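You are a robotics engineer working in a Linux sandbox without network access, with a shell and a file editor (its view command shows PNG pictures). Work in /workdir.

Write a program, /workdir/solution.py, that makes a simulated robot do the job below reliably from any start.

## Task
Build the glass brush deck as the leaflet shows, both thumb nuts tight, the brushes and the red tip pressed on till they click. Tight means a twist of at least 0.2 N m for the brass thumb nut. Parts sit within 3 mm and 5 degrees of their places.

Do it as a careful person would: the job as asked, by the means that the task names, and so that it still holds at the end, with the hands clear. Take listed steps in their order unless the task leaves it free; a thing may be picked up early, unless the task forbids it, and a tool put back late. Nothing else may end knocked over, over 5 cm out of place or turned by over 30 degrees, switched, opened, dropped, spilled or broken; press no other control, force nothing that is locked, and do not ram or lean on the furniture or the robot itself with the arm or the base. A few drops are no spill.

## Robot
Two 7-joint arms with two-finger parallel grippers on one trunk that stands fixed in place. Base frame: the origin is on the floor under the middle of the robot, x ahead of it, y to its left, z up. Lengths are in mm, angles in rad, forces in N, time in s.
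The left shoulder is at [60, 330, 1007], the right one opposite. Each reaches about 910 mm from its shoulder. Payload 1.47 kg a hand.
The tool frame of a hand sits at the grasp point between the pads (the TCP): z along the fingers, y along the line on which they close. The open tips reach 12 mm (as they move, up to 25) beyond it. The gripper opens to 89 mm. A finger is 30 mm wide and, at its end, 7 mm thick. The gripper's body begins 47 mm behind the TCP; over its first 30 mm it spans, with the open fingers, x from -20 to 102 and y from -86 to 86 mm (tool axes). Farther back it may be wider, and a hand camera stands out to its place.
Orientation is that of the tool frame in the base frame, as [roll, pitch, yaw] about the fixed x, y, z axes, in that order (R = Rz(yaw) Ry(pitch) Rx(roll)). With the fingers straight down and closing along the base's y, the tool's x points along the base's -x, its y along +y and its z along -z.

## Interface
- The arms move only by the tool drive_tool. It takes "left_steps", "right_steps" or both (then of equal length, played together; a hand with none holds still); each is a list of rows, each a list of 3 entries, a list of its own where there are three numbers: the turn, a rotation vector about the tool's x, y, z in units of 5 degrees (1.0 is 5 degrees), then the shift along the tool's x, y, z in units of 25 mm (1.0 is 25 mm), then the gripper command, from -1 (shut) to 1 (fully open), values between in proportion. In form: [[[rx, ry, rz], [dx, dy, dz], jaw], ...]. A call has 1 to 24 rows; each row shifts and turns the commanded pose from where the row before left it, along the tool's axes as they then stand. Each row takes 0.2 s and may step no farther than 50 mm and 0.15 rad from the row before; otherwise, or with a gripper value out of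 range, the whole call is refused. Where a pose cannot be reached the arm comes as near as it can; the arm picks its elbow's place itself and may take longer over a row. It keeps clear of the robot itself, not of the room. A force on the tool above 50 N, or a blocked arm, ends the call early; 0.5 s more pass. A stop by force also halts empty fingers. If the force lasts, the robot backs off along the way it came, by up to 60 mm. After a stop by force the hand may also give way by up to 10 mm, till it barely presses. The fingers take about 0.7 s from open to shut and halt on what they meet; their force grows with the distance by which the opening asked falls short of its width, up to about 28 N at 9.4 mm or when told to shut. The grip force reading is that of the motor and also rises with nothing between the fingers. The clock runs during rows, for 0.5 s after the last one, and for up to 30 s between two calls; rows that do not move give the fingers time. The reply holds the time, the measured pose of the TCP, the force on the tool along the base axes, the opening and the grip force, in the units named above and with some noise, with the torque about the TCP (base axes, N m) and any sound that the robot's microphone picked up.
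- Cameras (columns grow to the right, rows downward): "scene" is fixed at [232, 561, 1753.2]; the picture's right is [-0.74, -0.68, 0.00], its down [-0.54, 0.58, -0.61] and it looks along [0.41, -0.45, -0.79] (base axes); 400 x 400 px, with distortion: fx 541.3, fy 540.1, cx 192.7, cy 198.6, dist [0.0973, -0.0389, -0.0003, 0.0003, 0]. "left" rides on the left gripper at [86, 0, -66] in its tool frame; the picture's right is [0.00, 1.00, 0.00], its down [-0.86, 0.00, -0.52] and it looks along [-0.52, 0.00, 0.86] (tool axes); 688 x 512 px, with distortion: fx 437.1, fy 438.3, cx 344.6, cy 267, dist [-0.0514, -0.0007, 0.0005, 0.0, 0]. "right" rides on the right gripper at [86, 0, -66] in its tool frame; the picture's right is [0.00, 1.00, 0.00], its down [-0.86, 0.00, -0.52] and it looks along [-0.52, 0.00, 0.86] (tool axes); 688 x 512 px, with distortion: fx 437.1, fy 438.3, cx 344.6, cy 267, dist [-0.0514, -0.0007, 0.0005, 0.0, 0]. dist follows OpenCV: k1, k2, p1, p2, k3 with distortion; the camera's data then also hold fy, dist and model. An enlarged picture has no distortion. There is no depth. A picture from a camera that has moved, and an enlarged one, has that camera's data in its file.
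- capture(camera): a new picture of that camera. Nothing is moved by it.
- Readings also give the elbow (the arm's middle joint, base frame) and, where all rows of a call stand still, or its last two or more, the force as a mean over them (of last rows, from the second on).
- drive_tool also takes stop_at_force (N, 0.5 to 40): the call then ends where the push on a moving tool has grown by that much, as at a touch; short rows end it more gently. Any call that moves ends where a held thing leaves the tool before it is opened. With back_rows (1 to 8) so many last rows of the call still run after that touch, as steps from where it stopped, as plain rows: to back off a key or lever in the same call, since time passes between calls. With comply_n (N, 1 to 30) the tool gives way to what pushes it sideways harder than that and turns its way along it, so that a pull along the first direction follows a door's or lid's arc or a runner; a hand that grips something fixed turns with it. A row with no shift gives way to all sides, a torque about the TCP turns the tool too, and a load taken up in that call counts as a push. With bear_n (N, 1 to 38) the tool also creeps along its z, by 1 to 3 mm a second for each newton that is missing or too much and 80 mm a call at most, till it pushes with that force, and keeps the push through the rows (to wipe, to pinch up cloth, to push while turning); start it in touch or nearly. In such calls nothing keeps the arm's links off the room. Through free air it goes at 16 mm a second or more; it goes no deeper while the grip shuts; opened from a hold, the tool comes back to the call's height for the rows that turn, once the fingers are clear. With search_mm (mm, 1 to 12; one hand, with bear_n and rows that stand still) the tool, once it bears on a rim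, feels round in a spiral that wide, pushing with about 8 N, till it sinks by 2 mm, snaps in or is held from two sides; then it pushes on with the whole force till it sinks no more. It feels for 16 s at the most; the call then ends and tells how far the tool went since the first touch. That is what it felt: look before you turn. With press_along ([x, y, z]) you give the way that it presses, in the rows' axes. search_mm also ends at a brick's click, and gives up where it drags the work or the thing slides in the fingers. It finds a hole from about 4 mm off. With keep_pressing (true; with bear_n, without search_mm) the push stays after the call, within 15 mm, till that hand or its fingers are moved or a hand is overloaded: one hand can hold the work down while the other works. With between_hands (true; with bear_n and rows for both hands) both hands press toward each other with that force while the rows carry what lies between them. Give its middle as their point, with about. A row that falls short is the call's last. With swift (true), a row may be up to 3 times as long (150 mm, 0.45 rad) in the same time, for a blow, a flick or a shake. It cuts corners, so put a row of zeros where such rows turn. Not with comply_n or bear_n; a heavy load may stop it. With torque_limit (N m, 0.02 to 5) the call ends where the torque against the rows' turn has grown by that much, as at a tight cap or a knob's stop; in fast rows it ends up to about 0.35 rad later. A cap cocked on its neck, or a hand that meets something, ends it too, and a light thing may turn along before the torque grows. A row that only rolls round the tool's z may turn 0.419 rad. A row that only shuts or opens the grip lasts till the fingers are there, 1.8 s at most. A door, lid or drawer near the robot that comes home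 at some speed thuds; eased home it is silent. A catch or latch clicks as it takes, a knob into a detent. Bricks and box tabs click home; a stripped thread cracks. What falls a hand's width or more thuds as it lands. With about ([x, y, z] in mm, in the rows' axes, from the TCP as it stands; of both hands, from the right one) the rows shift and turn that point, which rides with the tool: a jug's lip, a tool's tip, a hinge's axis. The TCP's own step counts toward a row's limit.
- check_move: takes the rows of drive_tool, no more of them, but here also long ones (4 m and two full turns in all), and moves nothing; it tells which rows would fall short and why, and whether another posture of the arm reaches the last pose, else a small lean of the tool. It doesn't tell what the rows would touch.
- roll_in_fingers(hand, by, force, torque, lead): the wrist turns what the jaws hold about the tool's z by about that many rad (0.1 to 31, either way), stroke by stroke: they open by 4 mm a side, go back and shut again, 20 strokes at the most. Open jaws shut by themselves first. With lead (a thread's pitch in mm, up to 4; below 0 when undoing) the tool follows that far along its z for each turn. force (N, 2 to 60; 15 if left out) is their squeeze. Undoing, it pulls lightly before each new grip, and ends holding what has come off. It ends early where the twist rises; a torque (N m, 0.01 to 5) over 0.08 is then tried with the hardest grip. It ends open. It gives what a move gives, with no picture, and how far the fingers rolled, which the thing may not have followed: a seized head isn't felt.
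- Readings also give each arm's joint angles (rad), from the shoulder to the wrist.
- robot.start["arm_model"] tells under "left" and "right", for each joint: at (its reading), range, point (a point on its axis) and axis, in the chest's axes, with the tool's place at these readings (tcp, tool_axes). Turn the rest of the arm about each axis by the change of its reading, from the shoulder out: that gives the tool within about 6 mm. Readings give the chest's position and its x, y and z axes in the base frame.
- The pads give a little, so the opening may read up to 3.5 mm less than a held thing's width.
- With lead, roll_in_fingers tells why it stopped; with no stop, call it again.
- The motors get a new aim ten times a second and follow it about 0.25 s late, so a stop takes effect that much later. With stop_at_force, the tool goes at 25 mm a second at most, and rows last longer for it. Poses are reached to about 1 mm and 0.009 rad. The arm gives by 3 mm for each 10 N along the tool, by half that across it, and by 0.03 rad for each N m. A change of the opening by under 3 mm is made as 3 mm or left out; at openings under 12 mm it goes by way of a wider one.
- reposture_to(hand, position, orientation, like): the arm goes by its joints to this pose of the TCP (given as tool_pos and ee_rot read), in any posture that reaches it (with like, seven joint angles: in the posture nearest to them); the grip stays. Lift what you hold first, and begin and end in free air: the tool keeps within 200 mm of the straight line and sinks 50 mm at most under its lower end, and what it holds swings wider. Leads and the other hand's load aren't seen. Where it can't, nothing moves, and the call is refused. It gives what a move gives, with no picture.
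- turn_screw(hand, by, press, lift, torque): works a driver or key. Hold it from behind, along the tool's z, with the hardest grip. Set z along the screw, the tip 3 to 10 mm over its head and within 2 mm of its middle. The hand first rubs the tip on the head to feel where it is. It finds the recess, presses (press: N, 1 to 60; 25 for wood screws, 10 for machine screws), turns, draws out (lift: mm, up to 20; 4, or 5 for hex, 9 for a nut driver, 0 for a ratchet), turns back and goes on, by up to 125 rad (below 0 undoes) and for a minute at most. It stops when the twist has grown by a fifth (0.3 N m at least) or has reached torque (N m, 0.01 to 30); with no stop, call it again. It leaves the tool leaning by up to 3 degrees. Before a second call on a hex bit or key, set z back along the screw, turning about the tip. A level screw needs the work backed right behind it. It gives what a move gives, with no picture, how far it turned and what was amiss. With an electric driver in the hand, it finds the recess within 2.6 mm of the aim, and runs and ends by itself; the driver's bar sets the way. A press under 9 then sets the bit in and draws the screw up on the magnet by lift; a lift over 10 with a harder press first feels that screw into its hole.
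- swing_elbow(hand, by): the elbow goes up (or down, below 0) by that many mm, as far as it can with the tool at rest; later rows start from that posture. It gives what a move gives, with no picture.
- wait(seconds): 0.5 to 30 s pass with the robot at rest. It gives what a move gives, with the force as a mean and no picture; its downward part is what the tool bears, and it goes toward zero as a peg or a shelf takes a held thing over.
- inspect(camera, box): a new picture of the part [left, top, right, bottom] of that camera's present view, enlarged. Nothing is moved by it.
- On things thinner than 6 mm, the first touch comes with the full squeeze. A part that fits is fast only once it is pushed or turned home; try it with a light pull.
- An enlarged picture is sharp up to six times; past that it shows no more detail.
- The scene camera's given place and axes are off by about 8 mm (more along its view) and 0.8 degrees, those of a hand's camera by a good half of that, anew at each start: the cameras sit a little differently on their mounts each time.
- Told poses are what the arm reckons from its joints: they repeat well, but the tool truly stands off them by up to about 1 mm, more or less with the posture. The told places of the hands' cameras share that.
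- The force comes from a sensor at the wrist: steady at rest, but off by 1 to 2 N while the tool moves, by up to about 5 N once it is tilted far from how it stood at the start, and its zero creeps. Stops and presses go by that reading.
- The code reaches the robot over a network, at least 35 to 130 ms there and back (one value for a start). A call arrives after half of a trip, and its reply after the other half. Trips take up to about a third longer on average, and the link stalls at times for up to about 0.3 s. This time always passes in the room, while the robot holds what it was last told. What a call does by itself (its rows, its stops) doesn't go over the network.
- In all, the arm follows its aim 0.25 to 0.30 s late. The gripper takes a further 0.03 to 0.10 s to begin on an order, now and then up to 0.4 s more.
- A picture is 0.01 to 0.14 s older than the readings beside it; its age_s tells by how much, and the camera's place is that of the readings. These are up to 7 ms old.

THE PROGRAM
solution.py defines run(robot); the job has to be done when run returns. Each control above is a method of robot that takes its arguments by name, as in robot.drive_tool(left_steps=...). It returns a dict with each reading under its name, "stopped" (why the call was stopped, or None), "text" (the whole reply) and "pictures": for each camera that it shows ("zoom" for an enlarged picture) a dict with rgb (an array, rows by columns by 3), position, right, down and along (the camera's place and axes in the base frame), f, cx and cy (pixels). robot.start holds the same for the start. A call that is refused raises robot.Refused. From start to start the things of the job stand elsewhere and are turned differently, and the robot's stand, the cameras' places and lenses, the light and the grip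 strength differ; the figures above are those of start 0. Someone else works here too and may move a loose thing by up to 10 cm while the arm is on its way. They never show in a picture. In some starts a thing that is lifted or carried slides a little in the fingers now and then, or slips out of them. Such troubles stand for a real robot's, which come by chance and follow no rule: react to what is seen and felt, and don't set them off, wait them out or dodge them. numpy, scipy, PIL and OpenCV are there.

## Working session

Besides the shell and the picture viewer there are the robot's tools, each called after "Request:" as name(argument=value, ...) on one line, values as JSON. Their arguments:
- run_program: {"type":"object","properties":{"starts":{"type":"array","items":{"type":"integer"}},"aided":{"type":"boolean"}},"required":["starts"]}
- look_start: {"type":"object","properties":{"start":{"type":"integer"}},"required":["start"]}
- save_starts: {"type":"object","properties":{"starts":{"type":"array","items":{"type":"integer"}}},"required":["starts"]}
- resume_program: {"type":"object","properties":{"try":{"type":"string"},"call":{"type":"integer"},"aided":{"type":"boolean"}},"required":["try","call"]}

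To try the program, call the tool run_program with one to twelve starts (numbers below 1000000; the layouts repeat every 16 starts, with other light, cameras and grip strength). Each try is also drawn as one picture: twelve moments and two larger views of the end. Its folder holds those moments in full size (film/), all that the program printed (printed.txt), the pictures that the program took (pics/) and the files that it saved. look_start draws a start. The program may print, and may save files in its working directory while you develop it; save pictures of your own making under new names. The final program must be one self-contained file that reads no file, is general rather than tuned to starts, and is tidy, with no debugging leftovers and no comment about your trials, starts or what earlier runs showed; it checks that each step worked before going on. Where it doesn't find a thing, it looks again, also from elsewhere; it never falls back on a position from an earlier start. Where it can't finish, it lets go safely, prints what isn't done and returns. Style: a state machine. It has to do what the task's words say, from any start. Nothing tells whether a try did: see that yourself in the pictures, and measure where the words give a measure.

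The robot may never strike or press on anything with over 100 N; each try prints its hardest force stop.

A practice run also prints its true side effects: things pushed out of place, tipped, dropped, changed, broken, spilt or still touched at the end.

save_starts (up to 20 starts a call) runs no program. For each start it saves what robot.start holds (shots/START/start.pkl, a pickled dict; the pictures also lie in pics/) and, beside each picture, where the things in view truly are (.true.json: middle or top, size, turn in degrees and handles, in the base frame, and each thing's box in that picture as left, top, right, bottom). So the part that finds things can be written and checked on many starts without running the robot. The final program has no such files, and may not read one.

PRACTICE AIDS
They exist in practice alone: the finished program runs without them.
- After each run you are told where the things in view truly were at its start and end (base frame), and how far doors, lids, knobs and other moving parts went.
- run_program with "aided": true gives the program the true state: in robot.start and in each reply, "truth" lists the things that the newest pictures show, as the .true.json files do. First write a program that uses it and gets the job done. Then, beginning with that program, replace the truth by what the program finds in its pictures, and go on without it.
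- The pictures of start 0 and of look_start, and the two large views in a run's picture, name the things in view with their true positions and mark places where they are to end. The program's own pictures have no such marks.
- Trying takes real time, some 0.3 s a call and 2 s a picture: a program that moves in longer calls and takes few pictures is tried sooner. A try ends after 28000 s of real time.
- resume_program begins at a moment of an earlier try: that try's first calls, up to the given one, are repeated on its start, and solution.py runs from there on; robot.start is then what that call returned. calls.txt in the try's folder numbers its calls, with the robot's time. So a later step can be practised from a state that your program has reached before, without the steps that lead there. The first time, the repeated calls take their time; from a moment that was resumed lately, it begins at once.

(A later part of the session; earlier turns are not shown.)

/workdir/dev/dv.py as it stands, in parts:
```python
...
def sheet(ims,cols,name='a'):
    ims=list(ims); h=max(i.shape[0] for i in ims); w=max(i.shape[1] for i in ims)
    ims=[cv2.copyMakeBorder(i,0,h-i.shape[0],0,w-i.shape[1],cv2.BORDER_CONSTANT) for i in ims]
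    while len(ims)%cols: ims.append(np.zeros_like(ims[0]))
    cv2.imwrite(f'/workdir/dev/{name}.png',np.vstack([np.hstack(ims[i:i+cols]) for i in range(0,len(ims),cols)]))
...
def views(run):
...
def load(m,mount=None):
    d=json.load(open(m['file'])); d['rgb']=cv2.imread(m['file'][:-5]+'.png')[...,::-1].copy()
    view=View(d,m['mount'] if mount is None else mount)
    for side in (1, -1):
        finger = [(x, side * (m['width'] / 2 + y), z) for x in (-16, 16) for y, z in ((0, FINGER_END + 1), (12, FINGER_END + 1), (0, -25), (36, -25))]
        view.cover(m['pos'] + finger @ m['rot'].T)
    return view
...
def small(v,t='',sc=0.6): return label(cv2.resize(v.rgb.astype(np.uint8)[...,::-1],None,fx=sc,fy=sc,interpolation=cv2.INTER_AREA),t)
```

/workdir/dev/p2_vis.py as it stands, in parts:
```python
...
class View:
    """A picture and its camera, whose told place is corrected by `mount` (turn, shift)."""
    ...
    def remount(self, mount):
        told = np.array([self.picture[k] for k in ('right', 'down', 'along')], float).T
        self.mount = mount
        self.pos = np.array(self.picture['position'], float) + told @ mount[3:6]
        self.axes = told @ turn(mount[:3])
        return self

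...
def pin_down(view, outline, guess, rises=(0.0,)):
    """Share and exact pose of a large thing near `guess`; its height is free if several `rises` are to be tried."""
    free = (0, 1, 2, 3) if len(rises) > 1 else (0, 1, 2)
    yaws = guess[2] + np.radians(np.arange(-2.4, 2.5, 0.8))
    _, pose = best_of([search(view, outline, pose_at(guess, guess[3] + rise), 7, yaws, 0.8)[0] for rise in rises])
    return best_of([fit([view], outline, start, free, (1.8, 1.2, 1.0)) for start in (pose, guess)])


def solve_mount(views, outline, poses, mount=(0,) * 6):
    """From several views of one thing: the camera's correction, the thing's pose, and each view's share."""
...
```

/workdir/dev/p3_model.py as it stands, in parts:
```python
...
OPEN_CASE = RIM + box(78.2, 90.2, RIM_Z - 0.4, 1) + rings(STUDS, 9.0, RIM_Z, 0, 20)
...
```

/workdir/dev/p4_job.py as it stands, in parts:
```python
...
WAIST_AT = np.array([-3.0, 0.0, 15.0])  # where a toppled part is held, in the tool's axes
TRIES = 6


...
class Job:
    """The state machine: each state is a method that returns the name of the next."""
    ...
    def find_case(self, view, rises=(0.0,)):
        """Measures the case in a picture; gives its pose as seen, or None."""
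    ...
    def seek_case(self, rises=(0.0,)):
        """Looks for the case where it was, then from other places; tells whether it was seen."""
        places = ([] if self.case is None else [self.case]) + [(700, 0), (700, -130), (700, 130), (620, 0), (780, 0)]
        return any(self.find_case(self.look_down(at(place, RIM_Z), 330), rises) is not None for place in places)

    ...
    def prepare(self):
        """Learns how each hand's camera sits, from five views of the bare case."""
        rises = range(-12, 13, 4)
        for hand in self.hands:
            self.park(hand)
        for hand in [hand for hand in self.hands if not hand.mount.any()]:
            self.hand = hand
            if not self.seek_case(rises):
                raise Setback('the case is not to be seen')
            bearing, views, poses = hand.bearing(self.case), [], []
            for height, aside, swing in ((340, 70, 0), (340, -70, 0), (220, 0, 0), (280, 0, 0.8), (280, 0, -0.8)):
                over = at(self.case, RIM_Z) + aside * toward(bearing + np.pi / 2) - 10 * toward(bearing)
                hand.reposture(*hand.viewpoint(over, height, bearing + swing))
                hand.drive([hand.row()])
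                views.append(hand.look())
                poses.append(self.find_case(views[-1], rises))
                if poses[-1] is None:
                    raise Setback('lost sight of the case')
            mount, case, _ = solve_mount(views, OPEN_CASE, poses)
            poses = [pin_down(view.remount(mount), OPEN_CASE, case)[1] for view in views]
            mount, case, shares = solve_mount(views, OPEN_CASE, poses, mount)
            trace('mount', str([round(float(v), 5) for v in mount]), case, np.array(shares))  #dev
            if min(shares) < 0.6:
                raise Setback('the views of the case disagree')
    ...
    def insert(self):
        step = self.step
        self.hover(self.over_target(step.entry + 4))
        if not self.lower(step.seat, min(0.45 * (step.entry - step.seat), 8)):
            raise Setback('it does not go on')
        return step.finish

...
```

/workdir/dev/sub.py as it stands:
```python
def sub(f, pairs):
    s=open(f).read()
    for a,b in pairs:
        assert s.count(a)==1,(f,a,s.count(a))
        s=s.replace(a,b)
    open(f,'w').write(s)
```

Request:
run_program(starts=[69,70,71,72,73,74,75,76,77,78,79,80])

```text
start 69: the program ran to its end; ended at 988 s after 477 calls; force stops 0; side effects: none; picture: runs/071_start69/film.png
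truly, at the start (base frame, mm): brush deck case middle [670.0, -7.0, 774.0], turned -69.0 degrees; orange drive wheel middle [669.0, 294.0, 758.0], turned -87.0 degrees; white drive wheel middle [665.0, 383.0, 758.0], turned -87.0 degrees; white drive wheel middle [673.0, 205.0, 758.0], turned -87.0 degrees; white drive wheel middle [590.0, 335.0, 758.0], turned -87.0 degrees; white drive wheel middle [594.0, 246.0, 758.0], turned -87.0 degrees; deck plate middle [789.0, 300.0, 767.0], turned -87.0 degrees; tall black glass brush middle [726.0, -266.0, 814.0], turned -86.0 degrees; short blue glass brush middle [643.0, -228.0, 799.0], turned -86.0 degrees; short blue glass brush middle [649.0, -316.0, 799.0], turned -86.0 degrees; short blue glass brush middle [654.0, -404.0, 799.0], turned -86.0 degrees; short blue glass brush middle [731.0, -356.0, 799.0], turned -86.0 degrees; red brush tip middle [569.0, -321.0, 760.0], turned -86.0 degrees; brass thumb nut middle [565.0, -251.0, 756.0], turned -86.0 degrees; brass thumb nut middle [573.0, -391.0, 756.0], turned -86.0 degrees
truly, at the end (base frame, mm): brush deck case middle [669.0, -7.0, 774.0], turned -69.0 degrees; orange drive wheel middle [669.0, -7.0, 768.0], turned -113.0 degrees; white drive wheel middle [645.0, -62.0, 768.0], turned -126.0 degrees; white drive wheel middle [693.0, 47.0, 768.0], turned -99.0 degrees; white drive wheel middle [615.0, 16.0, 768.0], turned -106.0 degrees; deck plate middle [669.0, -7.0, 789.0], turned -69.0 degrees; tall black glass brush middle [669.0, -7.0, 849.0], turned -64.0 degrees; short blue glass brush middle [693.0, 47.0, 834.0], turned -66.0 degrees; short blue glass brush middle [615.0, 16.0, 834.0], turned -56.0 degrees; short blue glass brush middle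 [645.0, -62.0, 834.0], turned -54.0 degrees; short blue glass brush middle [723.0, -31.0, 834.0], turned -71.0 degrees; red brush tip middle [669.0, -7.0, 915.0], turned -60.0 degrees; brass thumb nut middle [697.0, -80.0, 789.0], turned -104.0 degrees; brass thumb nut middle [641.0, 65.0, 789.0], turned -61.0 degrees; brush board middle [704.0, -313.0, 753.0], turned -86.0 degrees; drive wheel board middle [719.0, 296.0, 748.0], turned -87.0 degrees

start 70: the program ran to its end; ended at 1034 s after 499 calls; force stops 0; side effects: none; picture: runs/071_start70/film.png
truly, at the start (base frame, mm): brush deck case middle [709.0, 14.0, 774.0], turned -106.0 degrees; orange drive wheel middle [659.0, 298.0, 758.0], turned -92.0 degrees; white drive wheel middle [661.0, 387.0, 758.0], turned -92.0 degrees; white drive wheel middle [656.0, 209.0, 758.0], turned -92.0 degrees; white drive wheel middle [583.0, 345.0, 758.0], turned -92.0 degrees; white drive wheel middle [580.0, 256.0, 758.0], turned -92.0 degrees; deck plate middle [779.0, 295.0, 767.0], turned -92.0 degrees; tall black glass brush middle [729.0, -254.0, 814.0], turned -93.0 degrees; short blue glass brush middle [652.0, -207.0, 799.0], turned -93.0 degrees; short blue glass brush middle [647.0, -295.0, 799.0], turned -93.0 degrees; short blue glass brush middle [643.0, -383.0, 799.0], turned -93.0 degrees; short blue glass brush middle [725.0, -344.0, 799.0], turned -93.0 degrees; red brush tip middle [567.0, -291.0, 760.0], turned -93.0 degrees; brass thumb nut middle [571.0, -221.0, 756.0], turned -93.0 degrees; brass thumb nut middle [564.0, -361.0, 756.0], turned -93.0 degrees; brush board middle [702.0, -298.0, 753.0], turned -93.0 degrees
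truly, at the end (base frame, mm): brush deck case middle [708.0, 14.0, 774.0], turned -106.0 degrees; orange drive wheel middle [708.0, 14.0, 768.0], turned -115.0 degrees; white drive wheel middle [737.0, -38.0, 768.0], turned -122.0 degrees; white drive wheel middle [760.0, 42.0, 768.0], turned -38.0 degrees; deck plate middle [709.0, 14.0, 789.0], turned -106.0 degrees; tall black glass brush middle [708.0, 14.0, 849.0], turned -72.0 degrees; short blue glass brush middle [760.0, 42.0, 834.0], turned -76.0 degrees; short blue glass brush middle [679.0, 66.0, 834.0], turned -64.0 degrees; short blue glass brush middle [656.0, -15.0, 834.0], turned -60.0 degrees; short blue glass brush middle [737.0, -38.0, 834.0], turned -68.0 degrees; red brush tip middle [708.0, 14.0, 915.0], turned -70.0 degrees; brass thumb nut middle [686.0, -61.0, 789.0], turned -119.0 degrees; brass thumb nut middle [730.0, 89.0, 789.0], turned -90.0 degrees; brush board middle [702.0, -298.0, 753.0], turned -93.0 degrees; drive wheel board middle [709.0, 297.0, 748.0], turned -92.0 degrees
white wheel, grasp: it is no longer where it was seen

start 71: the program ran to its end; ended at 1099 s after 537 calls; force stops 0; side effects: none; picture: runs/071_start71/film.png
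truly, at the start (base frame, mm): brush deck case middle [704.0, -23.0, 774.0], turned -93.0 degrees; orange drive wheel middle [669.0, 289.0, 758.0], turned -87.0 degrees; white drive wheel middle [665.0, 378.0, 758.0], turned -87.0 degrees; white drive wheel middle [674.0, 200.0, 758.0], turned -87.0 degrees; white drive wheel middle [590.0, 330.0, 758.0], turned -87.0 degrees; white drive wheel middle [594.0, 241.0, 758.0], turned -87.0 degrees; deck plate middle [789.0, 295.0, 767.0], turned -87.0 degrees; tall black glass brush middle [730.0, -267.0, 814.0], turned -88.0 degrees; short blue glass brush middle [648.0, -227.0, 799.0], turned -88.0 degrees; short blue glass brush middle [652.0, -315.0, 799.0], turned -88.0 degrees; short blue glass brush middle [655.0, -403.0, 799.0], turned -88.0 degrees; short blue glass brush middle [733.0, -357.0, 799.0], turned -88.0 degrees; red brush tip middle [572.0, -318.0, 760.0], turned -88.0 degrees; brass thumb nut middle [569.0, -248.0, 756.0], turned -88.0 degrees; brass thumb nut middle [574.0, -388.0, 756.0], turned -88.0 degrees
truly, at the end (base frame, mm): brush deck case middle [703.0, -23.0, 774.0], turned -94.0 degrees; deck plate middle [704.0, -23.0, 789.0], turned -94.0 degrees; tall black glass brush middle [703.0, -23.0, 849.0], turned -68.0 degrees; short blue glass brush middle [748.0, 16.0, 834.0], turned -72.0 degrees; short blue glass brush middle [742.0, -68.0, 834.0], turned -55.0 degrees; short blue glass brush middle [664.0, 21.0, 834.0], turned -88.0 degrees; short blue glass brush middle [659.0, -63.0, 834.0], turned -61.0 degrees; red brush tip middle [703.0, -23.0, 915.0], turned -54.0 degrees; brass thumb nut middle [698.0, -101.0, 789.0], turned -110.0 degrees; brass thumb nut middle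 [708.0, 54.0, 789.0], turned -79.0 degrees; brush board middle [706.0, -313.0, 753.0], turned -88.0 degrees; drive wheel board middle [719.0, 292.0, 748.0], turned -87.0 degrees
red tip, grasp: it is no longer where it was seen

start 72: the program ran to its end; ended at 1059 s after 509 calls; force stops 0; side effects: none; picture: runs/071_start72/film.png
truly, at the start (base frame, mm): brush deck case middle [720.0, -17.0, 774.0], turned -82.0 degrees; orange drive wheel middle [657.0, 286.0, 758.0], turned -87.0 degrees; white drive wheel middle [652.0, 375.0, 758.0], turned -87.0 degrees; white drive wheel middle [663.0, 197.0, 758.0], turned -87.0 degrees; white drive wheel middle [578.0, 326.0, 758.0], turned -87.0 degrees; white drive wheel middle [583.0, 237.0, 758.0], turned -87.0 degrees; deck plate middle [777.0, 293.0, 767.0], turned -87.0 degrees; tall black glass brush middle [736.0, -256.0, 814.0], turned -94.0 degrees; short blue glass brush middle [658.0, -208.0, 799.0], turned -94.0 degrees; short blue glass brush middle [653.0, -296.0, 799.0], turned -94.0 degrees; short blue glass brush middle [647.0, -383.0, 799.0], turned -94.0 degrees; short blue glass brush middle [730.0, -345.0, 799.0], turned -94.0 degrees; red brush tip middle [573.0, -291.0, 760.0], turned -94.0 degrees; brass thumb nut middle [578.0, -221.0, 756.0], turned -94.0 degrees; brass thumb nut middle [569.0, -360.0, 756.0], turned -94.0 degrees; drive wheel board middle [707.0, 289.0, 748.0], turned -87.0 degrees
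truly, at the end (base frame, mm): brush deck case middle [719.0, -17.0, 774.0], turned -82.0 degrees; orange drive wheel middle [719.0, -17.0, 768.0], turned -139.0 degrees; white drive wheel middle [684.0, -64.0, 768.0], turned -123.0 degrees; white drive wheel middle [755.0, 30.0, 768.0], turned -96.0 degrees; white drive wheel middle [672.0, 18.0, 768.0], turned -103.0 degrees; deck plate middle [720.0, -18.0, 789.0], turned -82.0 degrees; tall black glass brush middle [719.0, -17.0, 849.0], turned -75.0 degrees; short blue glass brush middle [755.0, 30.0, 834.0], turned -78.0 degrees; short blue glass brush middle [672.0, 19.0, 834.0], turned -68.0 degrees; short blue glass brush middle [683.0, -64.0, 834.0], turned -65.0 degrees; short blue glass brush middle [767.0, -53.0, 834.0], turned -48.0 degrees; red brush tip middle [719.0, -17.0, 915.0], turned -73.0 degrees; brass thumb nut middle [730.0, -94.0, 789.0], turned -137.0 degrees; brass thumb nut middle [709.0, 60.0, 789.0], turned -91.0 degrees; brush board middle [708.0, -299.0, 753.0], turned -94.0 degrees; drive wheel board middle [707.0, 289.0, 748.0], turned -87.0 degrees
orange wheel, grasp: it is no longer where it was seen
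thumb nut, carry: it is not in the jaws as it should be

start 73: the program ran to its end; ended at 1102 s after 507 calls; force stops 0; side effects: none; picture: runs/071_start73/film.png
truly, at the start (base frame, mm): brush deck case middle [712.0, -47.0, 774.0], turned -96.0 degrees; orange drive wheel middle [663.0, 293.0, 758.0], turned -92.0 degrees; white drive wheel middle [666.0, 382.0, 758.0], turned -92.0 degrees; white drive wheel middle [661.0, 204.0, 758.0], turned -92.0 degrees; white drive wheel middle [588.0, 340.0, 758.0], turned -92.0 degrees; white drive wheel middle [585.0, 251.0, 758.0], turned -92.0 degrees; deck plate middle [783.0, 289.0, 767.0], turned -92.0 degrees; tall black glass brush middle [729.0, -264.0, 814.0], turned -87.0 degrees; short blue glass brush middle [647.0, -225.0, 799.0], turned -87.0 degrees; short blue glass brush middle [651.0, -313.0, 799.0], turned -87.0 degrees; short blue glass brush middle [655.0, -401.0, 799.0], turned -87.0 degrees; short blue glass brush middle [733.0, -354.0, 799.0], turned -87.0 degrees; red brush tip middle [571.0, -317.0, 760.0], turned -87.0 degrees; brass thumb nut middle [568.0, -247.0, 756.0], turned -87.0 degrees; brass thumb nut middle [574.0, -386.0, 756.0], turned -87.0 degrees; brush board middle [706.0, -310.0, 753.0], turned -87.0 degrees
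truly, at the end (base frame, mm): brush deck case middle [712.0, -47.0, 774.0], turned -96.0 degrees; orange drive wheel middle [712.0, -47.0, 768.0], turned -118.0 degrees; white drive wheel middle [758.0, -9.0, 768.0], turned -105.0 degrees; white drive wheel middle [750.0, -93.0, 768.0], turned -133.0 degrees; deck plate middle [712.0, -46.0, 789.0], turned -96.0 degrees; tall black glass brush middle [712.0, -47.0, 849.0], turned -70.0 degrees; short blue glass brush middle [758.0, -9.0, 834.0], turned -73.0 degrees; short blue glass brush middle [674.0, -1.0, 834.0], turned -61.0 degrees; short blue glass brush middle [666.0, -84.0, 834.0], turned -58.0 degrees; short blue glass brush middle [749.0, -93.0, 834.0], turned -53.0 degrees; red brush tip middle [712.0, -47.0, 915.0], turned -65.0 degrees; brass thumb nut middle [704.0, -124.0, 789.0], turned -109.0 degrees; brass thumb nut middle [720.0, 31.0, 789.0], turned -80.0 degrees; brush board middle [706.0, -311.0, 753.0], turned -87.0 degrees; drive wheel board middle [713.0, 291.0, 748.0], turned -92.0 degrees
white wheel, carry: it is not in the jaws as it should be

start 74: the program ran to its end; ended at 1017 s after 500 calls; force stops 0; side effects: none; picture: runs/071_start74/film.png
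truly, at the start (base frame, mm): brush deck case middle [725.0, -14.0, 774.0], turned -83.0 degrees; orange drive wheel middle [660.0, 295.0, 758.0], turned -93.0 degrees; white drive wheel middle [665.0, 384.0, 758.0], turned -93.0 degrees; white drive wheel middle [655.0, 206.0, 758.0], turned -93.0 degrees; white drive wheel middle [586.0, 344.0, 758.0], turned -93.0 degrees; white drive wheel middle [581.0, 255.0, 758.0], turned -93.0 degrees; deck plate middle [780.0, 288.0, 767.0], turned -93.0 degrees; tall black glass brush middle [724.0, -250.0, 814.0], turned -89.0 degrees; short blue glass brush middle [643.0, -208.0, 799.0], turned -89.0 degrees; short blue glass brush middle [644.0, -296.0, 799.0], turned -89.0 degrees; short blue glass brush middle [645.0, -384.0, 799.0], turned -89.0 degrees; short blue glass brush middle [725.0, -340.0, 799.0], turned -89.0 degrees; red brush tip middle [564.0, -297.0, 760.0], turned -89.0 degrees; brass thumb nut middle [563.0, -227.0, 756.0], turned -89.0 degrees; brass thumb nut middle [565.0, -367.0, 756.0], turned -89.0 degrees; drive wheel board middle [710.0, 292.0, 748.0], turned -93.0 degrees
truly, at the end (base frame, mm): brush deck case middle [724.0, -13.0, 774.0], turned -82.0 degrees; orange drive wheel middle [724.0, -14.0, 768.0], turned -117.0 degrees; white drive wheel middle [688.0, -61.0, 768.0], turned -128.0 degrees; white drive wheel middle [760.0, 34.0, 768.0], turned -104.0 degrees; white drive wheel middle [677.0, 23.0, 768.0], turned -110.0 degrees; deck plate middle [723.0, -13.0, 789.0], turned -82.0 degrees; tall black glass brush middle [724.0, -13.0, 849.0], turned -71.0 degrees; short blue glass brush middle [760.0, 34.0, 834.0], turned -74.0 degrees; short blue glass brush middle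 [677.0, 23.0, 834.0], turned -63.0 degrees; short blue glass brush middle [688.0, -61.0, 834.0], turned -60.0 degrees; short blue glass brush middle [771.0, -50.0, 834.0], turned -43.0 degrees; red brush tip middle [724.0, -13.0, 915.0], turned -68.0 degrees; brass thumb nut middle [734.0, -91.0, 789.0], turned -122.0 degrees; brass thumb nut middle [714.0, 64.0, 789.0], turned -84.0 degrees; brush board middle [699.0, -295.0, 753.0], turned -89.0 degrees; drive wheel board middle [710.0, 292.0, 748.0], turned -93.0 degrees
thumb nut, carry: it is not in the jaws as it should be

start 75: the program ran to its end; ended at 1020 s after 485 calls; force stops 0; side effects: none; picture: runs/071_start75/film.png
truly, at the start (base frame, mm): brush deck case middle [686.0, -16.0, 774.0], turned -122.0 degrees; orange drive wheel middle [660.0, 293.0, 758.0], turned -88.0 degrees; white drive wheel middle [656.0, 382.0, 758.0], turned -88.0 degrees; white drive wheel middle [664.0, 204.0, 758.0], turned -88.0 degrees; white drive wheel middle [581.0, 334.0, 758.0], turned -88.0 degrees; white drive wheel middle [585.0, 245.0, 758.0], turned -88.0 degrees; deck plate middle [780.0, 298.0, 767.0], turned -88.0 degrees; tall black glass brush middle [723.0, -271.0, 814.0], turned -91.0 degrees; short blue glass brush middle [644.0, -227.0, 799.0], turned -91.0 degrees; short blue glass brush middle [643.0, -315.0, 799.0], turned -91.0 degrees; short blue glass brush middle [641.0, -403.0, 799.0], turned -91.0 degrees; short blue glass brush middle [722.0, -361.0, 799.0], turned -91.0 degrees; red brush tip middle [563.0, -313.0, 760.0], turned -91.0 degrees; brass thumb nut middle [564.0, -243.0, 756.0], turned -91.0 degrees; brass thumb nut middle [562.0, -383.0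, 756.0], turned -91.0 degrees
truly, at the end (base frame, mm): brush deck case middle [685.0, -16.0, 774.0], turned -122.0 degrees; orange drive wheel middle [685.0, -17.0, 768.0], turned -113.0 degrees; white drive wheel middle [672.0, 41.0, 768.0], turned -101.0 degrees; deck plate middle [685.0, -17.0, 789.0], turned -122.0 degrees; tall black glass brush middle [685.0, -16.0, 849.0], turned -70.0 degrees; short blue glass brush middle [743.0, -3.0, 834.0], turned -76.0 degrees; short blue glass brush middle [672.0, 42.0, 834.0], turned -72.0 degrees; short blue glass brush middle [627.0, -30.0, 834.0], turned -56.0 degrees; short blue glass brush middle [698.0, -74.0, 834.0], turned -66.0 degrees; red brush tip middle [685.0, -16.0, 915.0], turned -67.0 degrees; brass thumb nut middle [644.0, -82.0, 789.0], turned -107.0 degrees; brass thumb nut middle [727.0, 50.0, 789.0], turned -87.0 degrees; brush board middle [698.0, -316.0, 753.0], turned -91.0 degrees; drive wheel board middle [710.0, 295.0, 748.0], turned -88.0 degrees

start 76: the program ran to its end; ended at 178 s after 123 calls; force stops 0; side effects: none; picture: runs/071_start76/film.png
truly, at the start (base frame, mm): brush deck case middle [691.0, -36.0, 774.0], turned -85.0 degrees; orange drive wheel middle [658.0, 283.0, 758.0], turned -90.0 degrees; white drive wheel middle [659.0, 372.0, 758.0], turned -90.0 degrees; white drive wheel middle [657.0, 194.0, 758.0], turned -90.0 degrees; white drive wheel middle [581.0, 328.0, 758.0], turned -90.0 degrees; white drive wheel middle [580.0, 239.0, 758.0], turned -90.0 degrees; deck plate middle [778.0, 282.0, 767.0], turned -90.0 degrees; tall black glass brush middle [734.0, -276.0, 814.0], turned -90.0 degrees; short blue glass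 brush middle [654.0, -233.0, 799.0], turned -90.0 degrees; short blue glass brush middle [654.0, -321.0, 799.0], turned -90.0 degrees; short blue glass brush middle [653.0, -409.0, 799.0], turned -90.0 degrees; short blue glass brush middle [734.0, -366.0, 799.0], turned -90.0 degrees; red brush tip middle [574.0, -321.0, 760.0], turned -90.0 degrees; brass thumb nut middle [574.0, -251.0, 756.0], turned -90.0 degrees; brass thumb nut middle [574.0, -391.0, 756.0], turned -90.0 degrees
truly, at the end (base frame, mm): brush deck case middle [691.0, -36.0, 774.0], turned -85.0 degrees; orange drive wheel middle [658.0, 283.0, 758.0], turned -90.0 degrees; white drive wheel middle [659.0, 372.0, 758.0], turned -90.0 degrees; white drive wheel middle [657.0, 194.0, 758.0], turned -90.0 degrees; white drive wheel middle [581.0, 328.0, 758.0], turned -90.0 degrees; white drive wheel middle [580.0, 239.0, 758.0], turned -90.0 degrees; deck plate middle [778.0, 282.0, 767.0], turned -90.0 degrees; tall black glass brush middle [734.0, -276.0, 814.0], turned -90.0 degrees; short blue glass brush middle [654.0, -233.0, 799.0], turned -90.0 degrees; short blue glass brush middle [654.0, -321.0, 799.0], turned -90.0 degrees; short blue glass brush middle [653.0, -409.0, 799.0], turned -90.0 degrees; short blue glass brush middle [734.0, -366.0, 799.0], turned -90.0 degrees; red brush tip middle [574.0, -321.0, 760.0], turned -90.0 degrees; brass thumb nut middle [574.0, -251.0, 756.0], turned -90.0 degrees; brass thumb nut middle [574.0, -391.0, 756.0], turned -90.0 degrees; brush board middle [709.0, -321.0, 753.0], turned -90.0 degrees
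orange wheel, prepare: the views of the case disagree
orange wheel, prepare: the views of the case disagree
orange wheel, prepare: the views of the case disagree
orange wheel, prepare: the views of the case disagree
orange wheel, prepare: the views of the case disagree
orange wheel, prepare: the views of the case disagree
not done: orange wheel
not done: white wheel
not done: white wheel
not done: white wheel
not done: white wheel
not done: deck plate
not done: thumb nut
not done: thumb nut
not done: tall black brush
not done: red tip
not done: short blue brush
not done: short blue brush
not done: short blue brush
not done: short blue brush

start 77: the program ran to its end; ended at 982 s after 473 calls; force stops 0; side effects: none; picture: runs/071_start77/film.png
truly, at the start (base frame, mm): brush deck case middle [706.0, -7.0, 774.0], turned -73.0 degrees; orange drive wheel middle [675.0, 292.0, 758.0], turned -93.0 degrees; white drive wheel middle [680.0, 381.0, 758.0], turned -93.0 degrees; white drive wheel middle [670.0, 203.0, 758.0], turned -93.0 degrees; white drive wheel middle [601.0, 341.0, 758.0], turned -93.0 degrees; white drive wheel middle [596.0, 252.0, 758.0], turned -93.0 degrees; deck plate middle [795.0, 285.0, 767.0], turned -93.0 degrees; tall black glass brush middle [734.0, -271.0, 814.0], turned -90.0 degrees; short blue glass brush middle [654.0, -228.0, 799.0], turned -90.0 degrees; short blue glass brush middle [654.0, -316.0, 799.0], turned -90.0 degrees; short blue glass brush middle [655.0, -404.0, 799.0], turned -90.0 degrees; short blue glass brush middle [734.0, -361.0, 799.0], turned -90.0 degrees; red brush tip middle [574.0, -317.0, 760.0], turned -90.0 degrees; brass thumb nut middle [574.0, -247.0, 756.0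], turned -90.0 degrees; brass thumb nut middle [575.0, -387.0, 756.0], turned -90.0 degrees
truly, at the end (base frame, mm): brush deck case middle [705.0, -7.0, 774.0], turned -73.0 degrees; orange drive wheel middle [706.0, -8.0, 768.0], turned -117.0 degrees; white drive wheel middle [678.0, -60.0, 768.0], turned -131.0 degrees; white drive wheel middle [734.0, 45.0, 768.0], turned -104.0 degrees; white drive wheel middle [653.0, 20.0, 768.0], turned -112.0 degrees; deck plate middle [706.0, -7.0, 789.0], turned -74.0 degrees; tall black glass brush middle [705.0, -7.0, 849.0], turned -76.0 degrees; short blue glass brush middle [733.0, 45.0, 834.0], turned -72.0 degrees; short blue glass brush middle [653.0, 21.0, 834.0], turned -59.0 degrees; short blue glass brush middle [677.0, -60.0, 834.0], turned -58.0 degrees; short blue glass brush middle [758.0, -35.0, 834.0], turned -79.0 degrees; red brush tip middle [705.0, -7.0, 915.0], turned -66.0 degrees; brass thumb nut middle [728.0, -82.0, 789.0], turned -109.0 degrees; brass thumb nut middle [683.0, 67.0, 789.0], turned -80.0 degrees; brush board middle [710.0, -317.0, 754.0], turned -90.0 degrees; drive wheel board middle [725.0, 289.0, 748.0], turned -93.0 degrees

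start 78: the program ran to its end; ended at 1010 s after 481 calls; force stops 0; side effects: none; picture: runs/071_start78/film.png
truly, at the start (base frame, mm): brush deck case middle [722.0, -20.0, 774.0], turned -106.0 degrees; orange drive wheel middle [660.0, 295.0, 758.0], turned -91.0 degrees; white drive wheel middle [662.0, 384.0, 758.0], turned -91.0 degrees; white drive wheel middle [659.0, 206.0, 758.0], turned -91.0 degrees; white drive wheel middle [584.0, 340.0, 758.0], turned -91.0 degrees; white drive wheel middle [583.0, 251.0, 758.0], turned -91.0 degrees; deck plate middle [780.0, 293.0, 767.0], turned -91.0 degrees; tall black glass brush middle [728.0, -261.0, 814.0], turned -89.0 degrees; short blue glass brush middle [647.0, -219.0, 799.0], turned -89.0 degrees; short blue glass brush middle [649.0, -307.0, 799.0], turned -89.0 degrees; short blue glass brush middle [650.0, -395.0, 799.0], turned -89.0 degrees; short blue glass brush middle [729.0, -351.0, 799.0], turned -89.0 degrees; red brush tip middle [569.0, -308.0, 760.0], turned -89.0 degrees; brass thumb nut middle [568.0, -238.0, 756.0], turned -89.0 degrees; brass thumb nut middle [570.0, -378.0, 756.0], turned -89.0 degrees; drive wheel board middle [710.0, 294.0, 748.0], turned -91.0 degrees
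truly, at the end (base frame, mm): brush deck case middle [721.0, -20.0, 774.0], turned -107.0 degrees; orange drive wheel middle [722.0, -21.0, 768.0], turned -116.0 degrees; white drive wheel middle [774.0, 7.0, 768.0], turned -104.0 degrees; white drive wheel middle [750.0, -73.0, 768.0], turned -122.0 degrees; white drive wheel middle [694.0, 32.0, 768.0], turned -107.0 degrees; deck plate middle [722.0, -20.0, 789.0], turned -107.0 degrees; tall black glass brush middle [721.0, -20.0, 849.0], turned -70.0 degrees; short blue glass brush middle [774.0, 8.0, 834.0], turned -75.0 degrees; short blue glass brush middle [693.0, 32.0, 834.0], turned -62.0 degrees; short blue glass brush middle [669.0, -48.0, 834.0], turned -58.0 degrees; short blue glass brush middle [749.0, -73.0, 834.0], turned -66.0 degrees; red brush tip middle [721.0, -20.0, 915.0], turned -67.0 degrees; brass thumb nut middle [699.0, -95.0, 789.0], turned -109.0 degrees; brass thumb nut middle [744.0, 54.0, 789.0], turned -81.0 degrees; brush board middle [704.0, -306.0, 753.0], turned -89.0 degrees; drive wheel board middle [710.0, 294.0, 748.0], turned -91.0 degrees

start 79: the program ran to its end; ended at 981 s after 464 calls; force stops 0; side effects: none; picture: runs/071_start79/film.png
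truly, at the start (base frame, mm): brush deck case middle [681.0, -27.0, 774.0], turned -97.0 degrees; orange drive wheel middle [674.0, 294.0, 758.0], turned -94.0 degrees; white drive wheel middle [680.0, 383.0, 758.0], turned -94.0 degrees; white drive wheel middle [668.0, 206.0, 758.0], turned -94.0 degrees; white drive wheel middle [600.0, 344.0, 758.0], turned -94.0 degrees; white drive wheel middle [594.0, 255.0, 758.0], turned -94.0 degrees; deck plate middle [793.0, 286.0, 767.0], turned -94.0 degrees; tall black glass brush middle [727.0, -250.0, 814.0], turned -91.0 degrees; short blue glass brush middle [648.0, -206.0, 799.0], turned -91.0 degrees; short blue glass brush middle [646.0, -294.0, 799.0], turned -91.0 degrees; short blue glass brush middle [645.0, -382.0, 799.0], turned -91.0 degrees; short blue glass brush middle [725.0, -340.0, 799.0], turned -91.0 degrees; red brush tip middle [566.0, -292.0, 760.0], turned -91.0 degrees; brass thumb nut middle [567.0, -222.0, 756.0], turned -91.0 degrees; brass thumb nut middle [565.0, -362.0, 756.0], turned -91.0 degrees; drive wheel board middle [723.0, 291.0, 748.0], turned -94.0 degrees
truly, at the end (base frame, mm): brush deck case middle [679.0, -27.0, 774.0], turned -97.0 degrees; orange drive wheel middle [680.0, -27.0, 768.0], turned -120.0 degrees; white drive wheel middle [726.0, 10.0, 768.0], turned -107.0 degrees; white drive wheel middle [643.0, 20.0, 768.0], turned -113.0 degrees; deck plate middle [680.0, -28.0, 789.0], turned -97.0 degrees; tall black glass brush middle [679.0, -27.0, 849.0], turned -73.0 degrees; short blue glass brush middle [726.0, 10.0, 834.0], turned -77.0 degrees; short blue glass brush middle [642.0, 20.0, 834.0], turned -64.0 degrees; short blue glass brush middle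 [633.0, -64.0, 834.0], turned -61.0 degrees; short blue glass brush middle [716.0, -73.0, 834.0], turned -60.0 degrees; red brush tip middle [679.0, -27.0, 915.0], turned -70.0 degrees; brass thumb nut middle [670.0, -104.0, 789.0], turned -137.0 degrees; brass thumb nut middle [688.0, 51.0, 789.0], turned -89.0 degrees; brush board middle [701.0, -295.0, 754.0], turned -91.0 degrees; drive wheel board middle [723.0, 291.0, 748.0], turned -94.0 degrees

start 80: the program ran to its end; ended at 1002 s after 471 calls; force stops 0; side effects: none; picture: runs/071_start80/film.png
truly, at the start (base frame, mm): brush deck case middle [731.0, -24.0, 774.0], turned -105.0 degrees; orange drive wheel middle [659.0, 280.0, 758.0], turned -94.0 degrees; white drive wheel middle [666.0, 369.0, 758.0], turned -94.0 degrees; white drive wheel middle [653.0, 191.0, 758.0], turned -94.0 degrees; white drive wheel middle [586.0, 330.0, 758.0], turned -94.0 degrees; white drive wheel middle [579.0, 242.0, 758.0], turned -94.0 degrees; deck plate middle [779.0, 271.0, 767.0], turned -94.0 degrees; tall black glass brush middle [732.0, -250.0, 814.0], turned -90.0 degrees; short blue glass brush middle [652.0, -208.0, 799.0], turned -90.0 degrees; short blue glass brush middle [653.0, -296.0, 799.0], turned -90.0 degrees; short blue glass brush middle [653.0, -384.0, 799.0], turned -90.0 degrees; short blue glass brush middle [733.0, -340.0, 799.0], turned -90.0 degrees; red brush tip middle [573.0, -296.0, 760.0], turned -90.0 degrees; brass thumb nut middle [572.0, -226.0, 756.0], turned -90.0 degrees; brass thumb nut middle [573.0, -366.0, 756.0], turned -90.0 degrees
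truly, at the end (base frame, mm): brush deck case middle [731.0, -24.0, 774.0], turned -105.0 degrees; orange drive wheel middle [731.0, -24.0, 768.0], turned -118.0 degrees; white drive wheel middle [782.0, 5.0, 768.0], turned -105.0 degrees; deck plate middle [730.0, -24.0, 789.0], turned -105.0 degrees; tall black glass brush middle [731.0, -24.0, 849.0], turned -72.0 degrees; short blue glass brush middle [782.0, 6.0, 834.0], turned -76.0 degrees; short blue glass brush middle [701.0, 27.0, 834.0], turned -64.0 degrees; short blue glass brush middle [679.0, -54.0, 834.0], turned -60.0 degrees; short blue glass brush middle [761.0, -76.0, 834.0], turned -66.0 degrees; brass thumb nut middle [711.0, -100.0, 789.0], turned -111.0 degrees; brass thumb nut middle [751.0, 51.0, 789.0], turned -84.0 degrees; brush board middle [708.0, -296.0, 753.0], turned -90.0 degrees; drive wheel board middle [709.0, 276.0, 748.0], turned -94.0 degrees
```

```bash
cd /workdir/dev && sed -E 's/ +/ /g' ../runs/071_start76/log.txt | cut -c1-170 | head -24; grep '\[9' ../runs/071_start80/log.txt | grep -v spot | sed -E 's/ +/ /g' | cut -c1-150; grep -h '\] mount' ../runs/0[3-9]*/log.txt | sed -E 's/.*\] +\[([^]]*)\]$/\1/' | awk '{m=1; for(i=1;i<=NF;i++) if($i<m) m=$i; print m}' | sort -n | head -30 | tr '\n' ' '; python3 - <<'E'
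import sys; sys.path.insert(0,'/workdir/dev')
from dv import *
V=views('071_start76'); 
ims=[small(load(m),f"{m['n']} {m['state']} {m['side']}") for m in V[:12]]
sheet(ims[:6] if 'left' in V[-1]['side'] else ims[6:],3)
E
```

```text
11 #5 [0prepare] case 0.73 [691.4 -35.84 0.08 10.36 0. 0. ]
16 #8 [0prepare] case 0.72 [691.39 -36.36 0.08 10.52 0. 0. ]
18 #11 [0prepare] case 0.70 [688.96 -37.92 0.08 8.9 0. 0. ]
22 #14 [0prepare] case 0.67 [692.63 -39.18 0.08 12.4 0. 0. ]
25 #17 [0prepare] case 0.67 [688.42 -34.81 0.08 11.4 0. 0. ]
31 #20 [0prepare] case 0.71 [688. -35.64 0.08 11.06 0. 0. ]
31 #20 [0prepare] mount [0.04016, 0.00527, -0.00258, 1.4127, 16.48914, 12.97031] [685.14 -38.56 0.08 0. 0. 0. ] [0.35 0.66 0.49 0.6 0.3 ]
31 #20 [0prepare] SETBACK the views of the case disagree
41 #25 [0prepare] case 0.95 [690.08 -36.88 0.08 17.01 0. 0. ]
44 #28 [0prepare] case 0.72 [691.14 -36.1 0.08 10.3 0. 0. ]
46 #31 [0prepare] case 0.70 [689.05 -37.99 0.08 9. 0. 0. ]
49 #34 [0prepare] case 0.67 [692.79 -39. 0.08 12.26 0. 0. ]
53 #37 [0prepare] case 0.68 [688.51 -34.64 0.08 11.56 0. 0. ]
58 #40 [0prepare] case 0.70 [688.07 -35.72 0.08 10.92 0. 0. ]
58 #40 [0prepare] mount [0.04327, 0.00037, -0.00818, 2.77549, 17.23676, 12.70774] [685.28 -38.35 0.08 0. 0. 0. ] [0.29 0.63 0.49 0.62 0.31]
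58 #40 [0prepare] SETBACK the views of the case disagree
69 #45 [0prepare] case 0.68 [688.12 -35.18 0.08 10.15 0. 0. ]
72 #48 [0prepare] case 0.71 [691.34 -36.36 0.08 10.44 0. 0. ]
74 #51 [0prepare] case 0.91 [689.81 -37.12 0.08 16.12 0. 0. ]
77 #54 [0prepare] case 0.68 [692.8 -38.92 0.08 12.09 0. 0. ]
81 #57 [0prepare] case 0.69 [688.48 -34.79 0.08 11.32 0. 0. ]
86 #60 [0prepare] case 0.71 [687.98 -35.58 0.08 10.95 0. 0. ]
86 #60 [0prepare] mount [0.02492, 0.01248, 0.00518, -3.73453, 11.2319, 13.07831] [688.05 -35.82 0.08 0. 0. 0. ] [0.67 0.56 0.53 0.61 0.2 ]
86 #60 [0prepare] SETBACK the views of the case disagree
830 #347 [9find] rough [ 572.06 -296.98 0. 747.69 0. 0. ]
830 #347 [9find] picked 0.98 [ 572.16 -297.16 0. 749.98 0. 0. ]
834 #349 [9grasp] hover 0.75 [-0.53 -0.23 0. 0. 0. 0. ]
837 #352 [9grasp] in hand 0.97 [ 0.57 -0.89 0. 0. 0. 0. ] 27.90
846 #357 [9carry] in hand 1.00 [-0.25 0.17 0. 0. 0. 0. ] 27.90
846 #357 [9carry] case 0.82 [730.59 -25.29 -0.26 0. 0. 0. ]
852 #363 [9insert] lower [730.47 -25.32 0.43 904.67 -0. 0. ] 904 [0.3 0.5 1. ]
855 #364 [9click] press 16 [730.39 -25.36 0.43 904.44 0.01 -0.02] [ 1.88 0.95 12.08] 
858 #365 [9click] press 24 [730.92 -24.85 0.43 903.62 0.02 -0.04] [ 5.06 2.05 21. ] snap
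860 #367 [9click] eased [730.69 -25.06 0.43 903.71 0. -0. ] [0.48 0.29 2.47]
0.15 0.2 0.29 0.29 0.3 0.45 0.88 0.92 0.92 0.93 0.93 0.94 0.94 0.95 0.95 0.95 0.95 0.95 0.95 0.95 0.95 0.96 0.96 0.96 0.96 0.96 0.96 0.96 0.96 0.96 
```

View /workdir/dev/a.png

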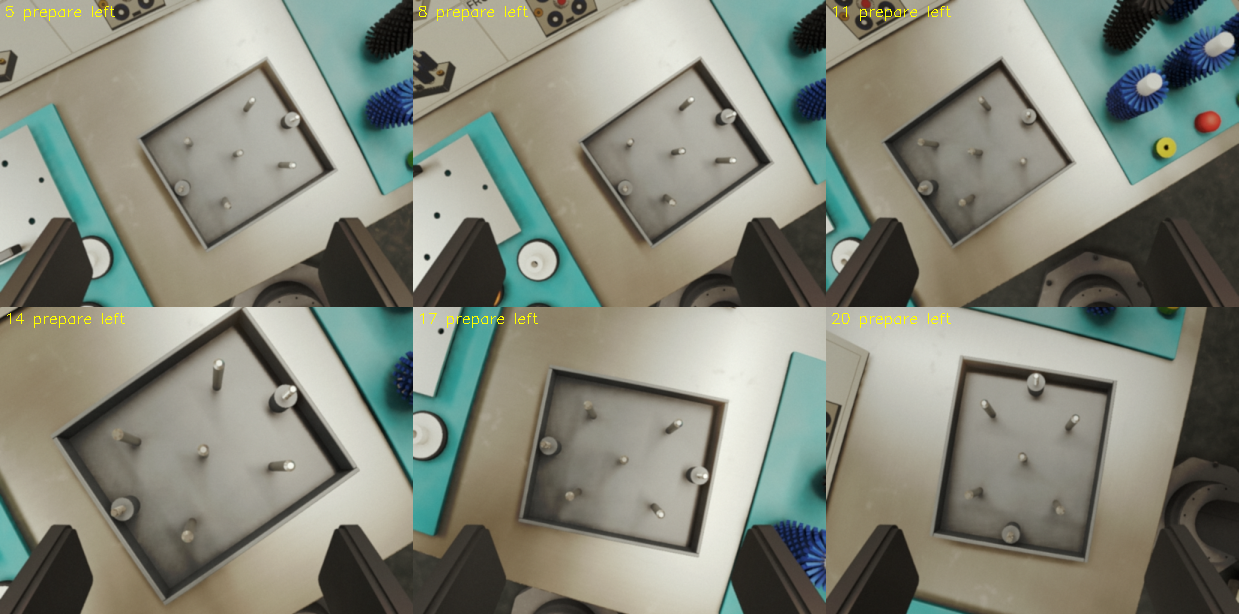

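```bash
cd /workdir/dev && grep -h '\] mount' ../runs/0[3-9]*/log.txt | grep -v ' 0\.[0-6][0-9]* *[]0].*\]$' | sed -E 's/.*mount \[([^]]*)\].*/\1/' > /tmp/m.txt; python3 - <<'E'
import numpy as np
np.set_printoptions(precision=4,suppress=True)
m=np.loadtxt('/tmp/m.txt',delimiter=','); print(len(m),m.std(0),np.abs(m).max(0), np.sort(np.abs(m[:,5]))[-8:])
E
cat > t34.py <<'E'
from dv import *
import time
rng=np.random.default_rng(int(sys.argv[1])); scale=float(sys.argv[2])
class H: mount=np.zeros(6)
def calib(vs,rises):
    job=Job.__new__(Job); job.case=None; job.fitted=job.done=0; job.loose=[]; job.hand=H()
    if job.find_case(vs[0],rises) is None: return None,[0]
    vs=vs[1:]; poses=[job.find_case(v,rises) for v in vs]
    if any(p is None for p in poses): return None,[0.01]
    mount,case,_=solve_mount(vs,OPEN_CASE,poses)
    poses=[pin_down(v.remount(mount),OPEN_CASE,case)[1] for v in vs]
    mount,case,sh=solve_mount(vs,OPEN_CASE,poses,mount)
    return mount,sh
runs=['071_start76']+[os.path.basename(d) for d in sorted(glob.glob('/workdir/runs/07[01]*'))][int(sys.argv[1])%2::2]
for run in runs:
    V=[m for m in views(run) if m['state']=='prepare']
    side=V[0]['side'] if run=='071_start76' else rng.choice(['left','right'])
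    ms=[m for m in V if m['side']==side][:6]
    err=rng.normal(0,1,6)*np.array([.006,.006,.006,3,3,6])*scale*(run!='071_start76')
    vs=[]
    for m in ms:
        v=load(m,err); p=dict(v.picture); p['position']=v.pos; p['right'],p['down'],p['along']=v.axes.T
        vs.append(View(p,np.zeros(6),v.clear))
    t=time.time(); mount,sh=calib(vs,RISES)
    print(run,side,'FAIL' if min(sh)<0.8 else 'ok',round(min(sh),2),None if mount is None else np.r_[mount[:3]*1000,mount[3:]].round(),err[3:].round(),round(time.time()-t,1))
E
python3 - <<'E'
from sub import sub
sub('p4_job.py',[("""        rises = range(-12, 13, 4)
""",""),("self.seek_case(rises):\n                raise","self.seek_case(RISES):\n                raise"),("self.find_case(views[-1], rises)","self.find_case(views[-1], RISES)"),
("TRIES = 6\n","RISES = range(-32, 33, 4)  # how far a camera's told place may be off along its view\nTRIES = 6\n")])
E
(OMP_NUM_THREADS=1 python3 t34.py 0 1.5 > /tmp/a.txt 2>&1 &  OMP_NUM_THREADS=1 python3 t34.py 1 1.5 > /tmp/b.txt 2>&1; wait); cat /tmp/a.txt /tmp/b.txt
```

```text
11 [0.0051 0.0025 0.0049 2.8028 2.2262 4.1615] [0.0082 0.0099 0.0147 6.3824 3.323  8.0897] [1.6817 2.8202 3.851  4.1047 4.1896 5.0392 6.4285 8.0897]
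071_start76 left ok 0.95 [ 6. -3.  5.  1.  2. 17.] [ 0. -0.  0.] 10.2
070_start57 right ok 0.91 [-15.   2.  12.   0.   2.  26.] [ -3.   0. -21.] 13.4
070_start59 right ok 0.98 [ 4. 12.  0.  3.  1. -2.] [-2. -1.  4.] 16.1
070_start61 left ok 0.96 [ 11. -10.   3.  -1.  -9.   1.] [2. 4. 1.] 20.2
070_start63 left ok 0.98 [ 9.  9.  7. -3.  6.  4.] [ 1. -5. -2.] 11.7
070_start65 right ok 0.98 [ 6. -2.  3.  8.  2.  3.] [-3. -1.  7.] 15.8
070_start67 left ok 0.98 [-5.  8. -6. -8. -2. -7.] [6. 4. 2.] 13.5
071_start69 left ok 0.98 [-19. -25. -19.  -8.  -6.   5.] [  6.   2. -11.] 22.2
071_start71 right ok 0.97 [ 2. -2. 11. -2. -3. -8.] [2. 2. 6.] 12.7
071_start73 right ok 0.95 [11. -1.  7. -6.  1.  1.] [ 8. -2.  3.] 12.8
071_start75 left ok 0.96 [  4. -14.  -7.  -9.   7.  -1.] [  3. -10.   0.] 21.1
071_start77 right ok 0.96 [-10.   2. -18.  10.   2.  -6.] [-6. -3.  8.] 16.8
071_start79 right ok 0.99 [  3. -28. -12.   5.  -0.  11.] [ -3.  -2. -10.] 14.3
071_start76 left ok 0.95 [ 6. -3.  5.  1.  2. 17.] [-0.  0.  0.] 10.2
070_start58 left ok 0.99 [-15.   3.  -8.  -3.  -5.   5.] [ 0.  2. -7.] 14.5
070_start60 right ok 0.99 [ 0. -3. -5. -2. -2. 12.] [ 0. -1. -7.] 14.0
070_start62 right FAIL 0.01 None [  5. -12. -17.] 18.3
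070_start64 left ok 0.91 [ 12.  11.   2.  -1. -13.   9.] [  1.  10. -10.] 15.8
070_start66 left ok 0.99 [-12.  -3.  -1.   1.   0.   0.] [-2. -7.  2.] 13.1
070_start68 right ok 0.97 [-6. 12.  7.  2. -1.  5.] [-0. -4. -1.] 11.8
071_start70 right ok 0.98 [  1.   1. -17.  -2.  -3.  15.] [ 4.  1. -7.] 13.2
071_start72 right ok 0.97 [ -5.   3. -11.   7.  -4.   7.] [-5.  4. -0.] 14.8
071_start74 left ok 0.99 [ 4.  3. -1. 11.  5. -1.] [-4. -5.  2.] 16.1
071_start76 left ok 0.95 [ 6. -3.  5.  1.  2. 17.] [-0.  0.  0.] 12.2
071_start78 left ok 0.96 [  6.  14.  -1.  -3. -10.   3.] [ 1.  4. -3.] 21.2
071_start80 right ok 0.98 [ -0.   9. -10.  -0.   7.  15.] [  1.  -7. -11.] 15.1
```

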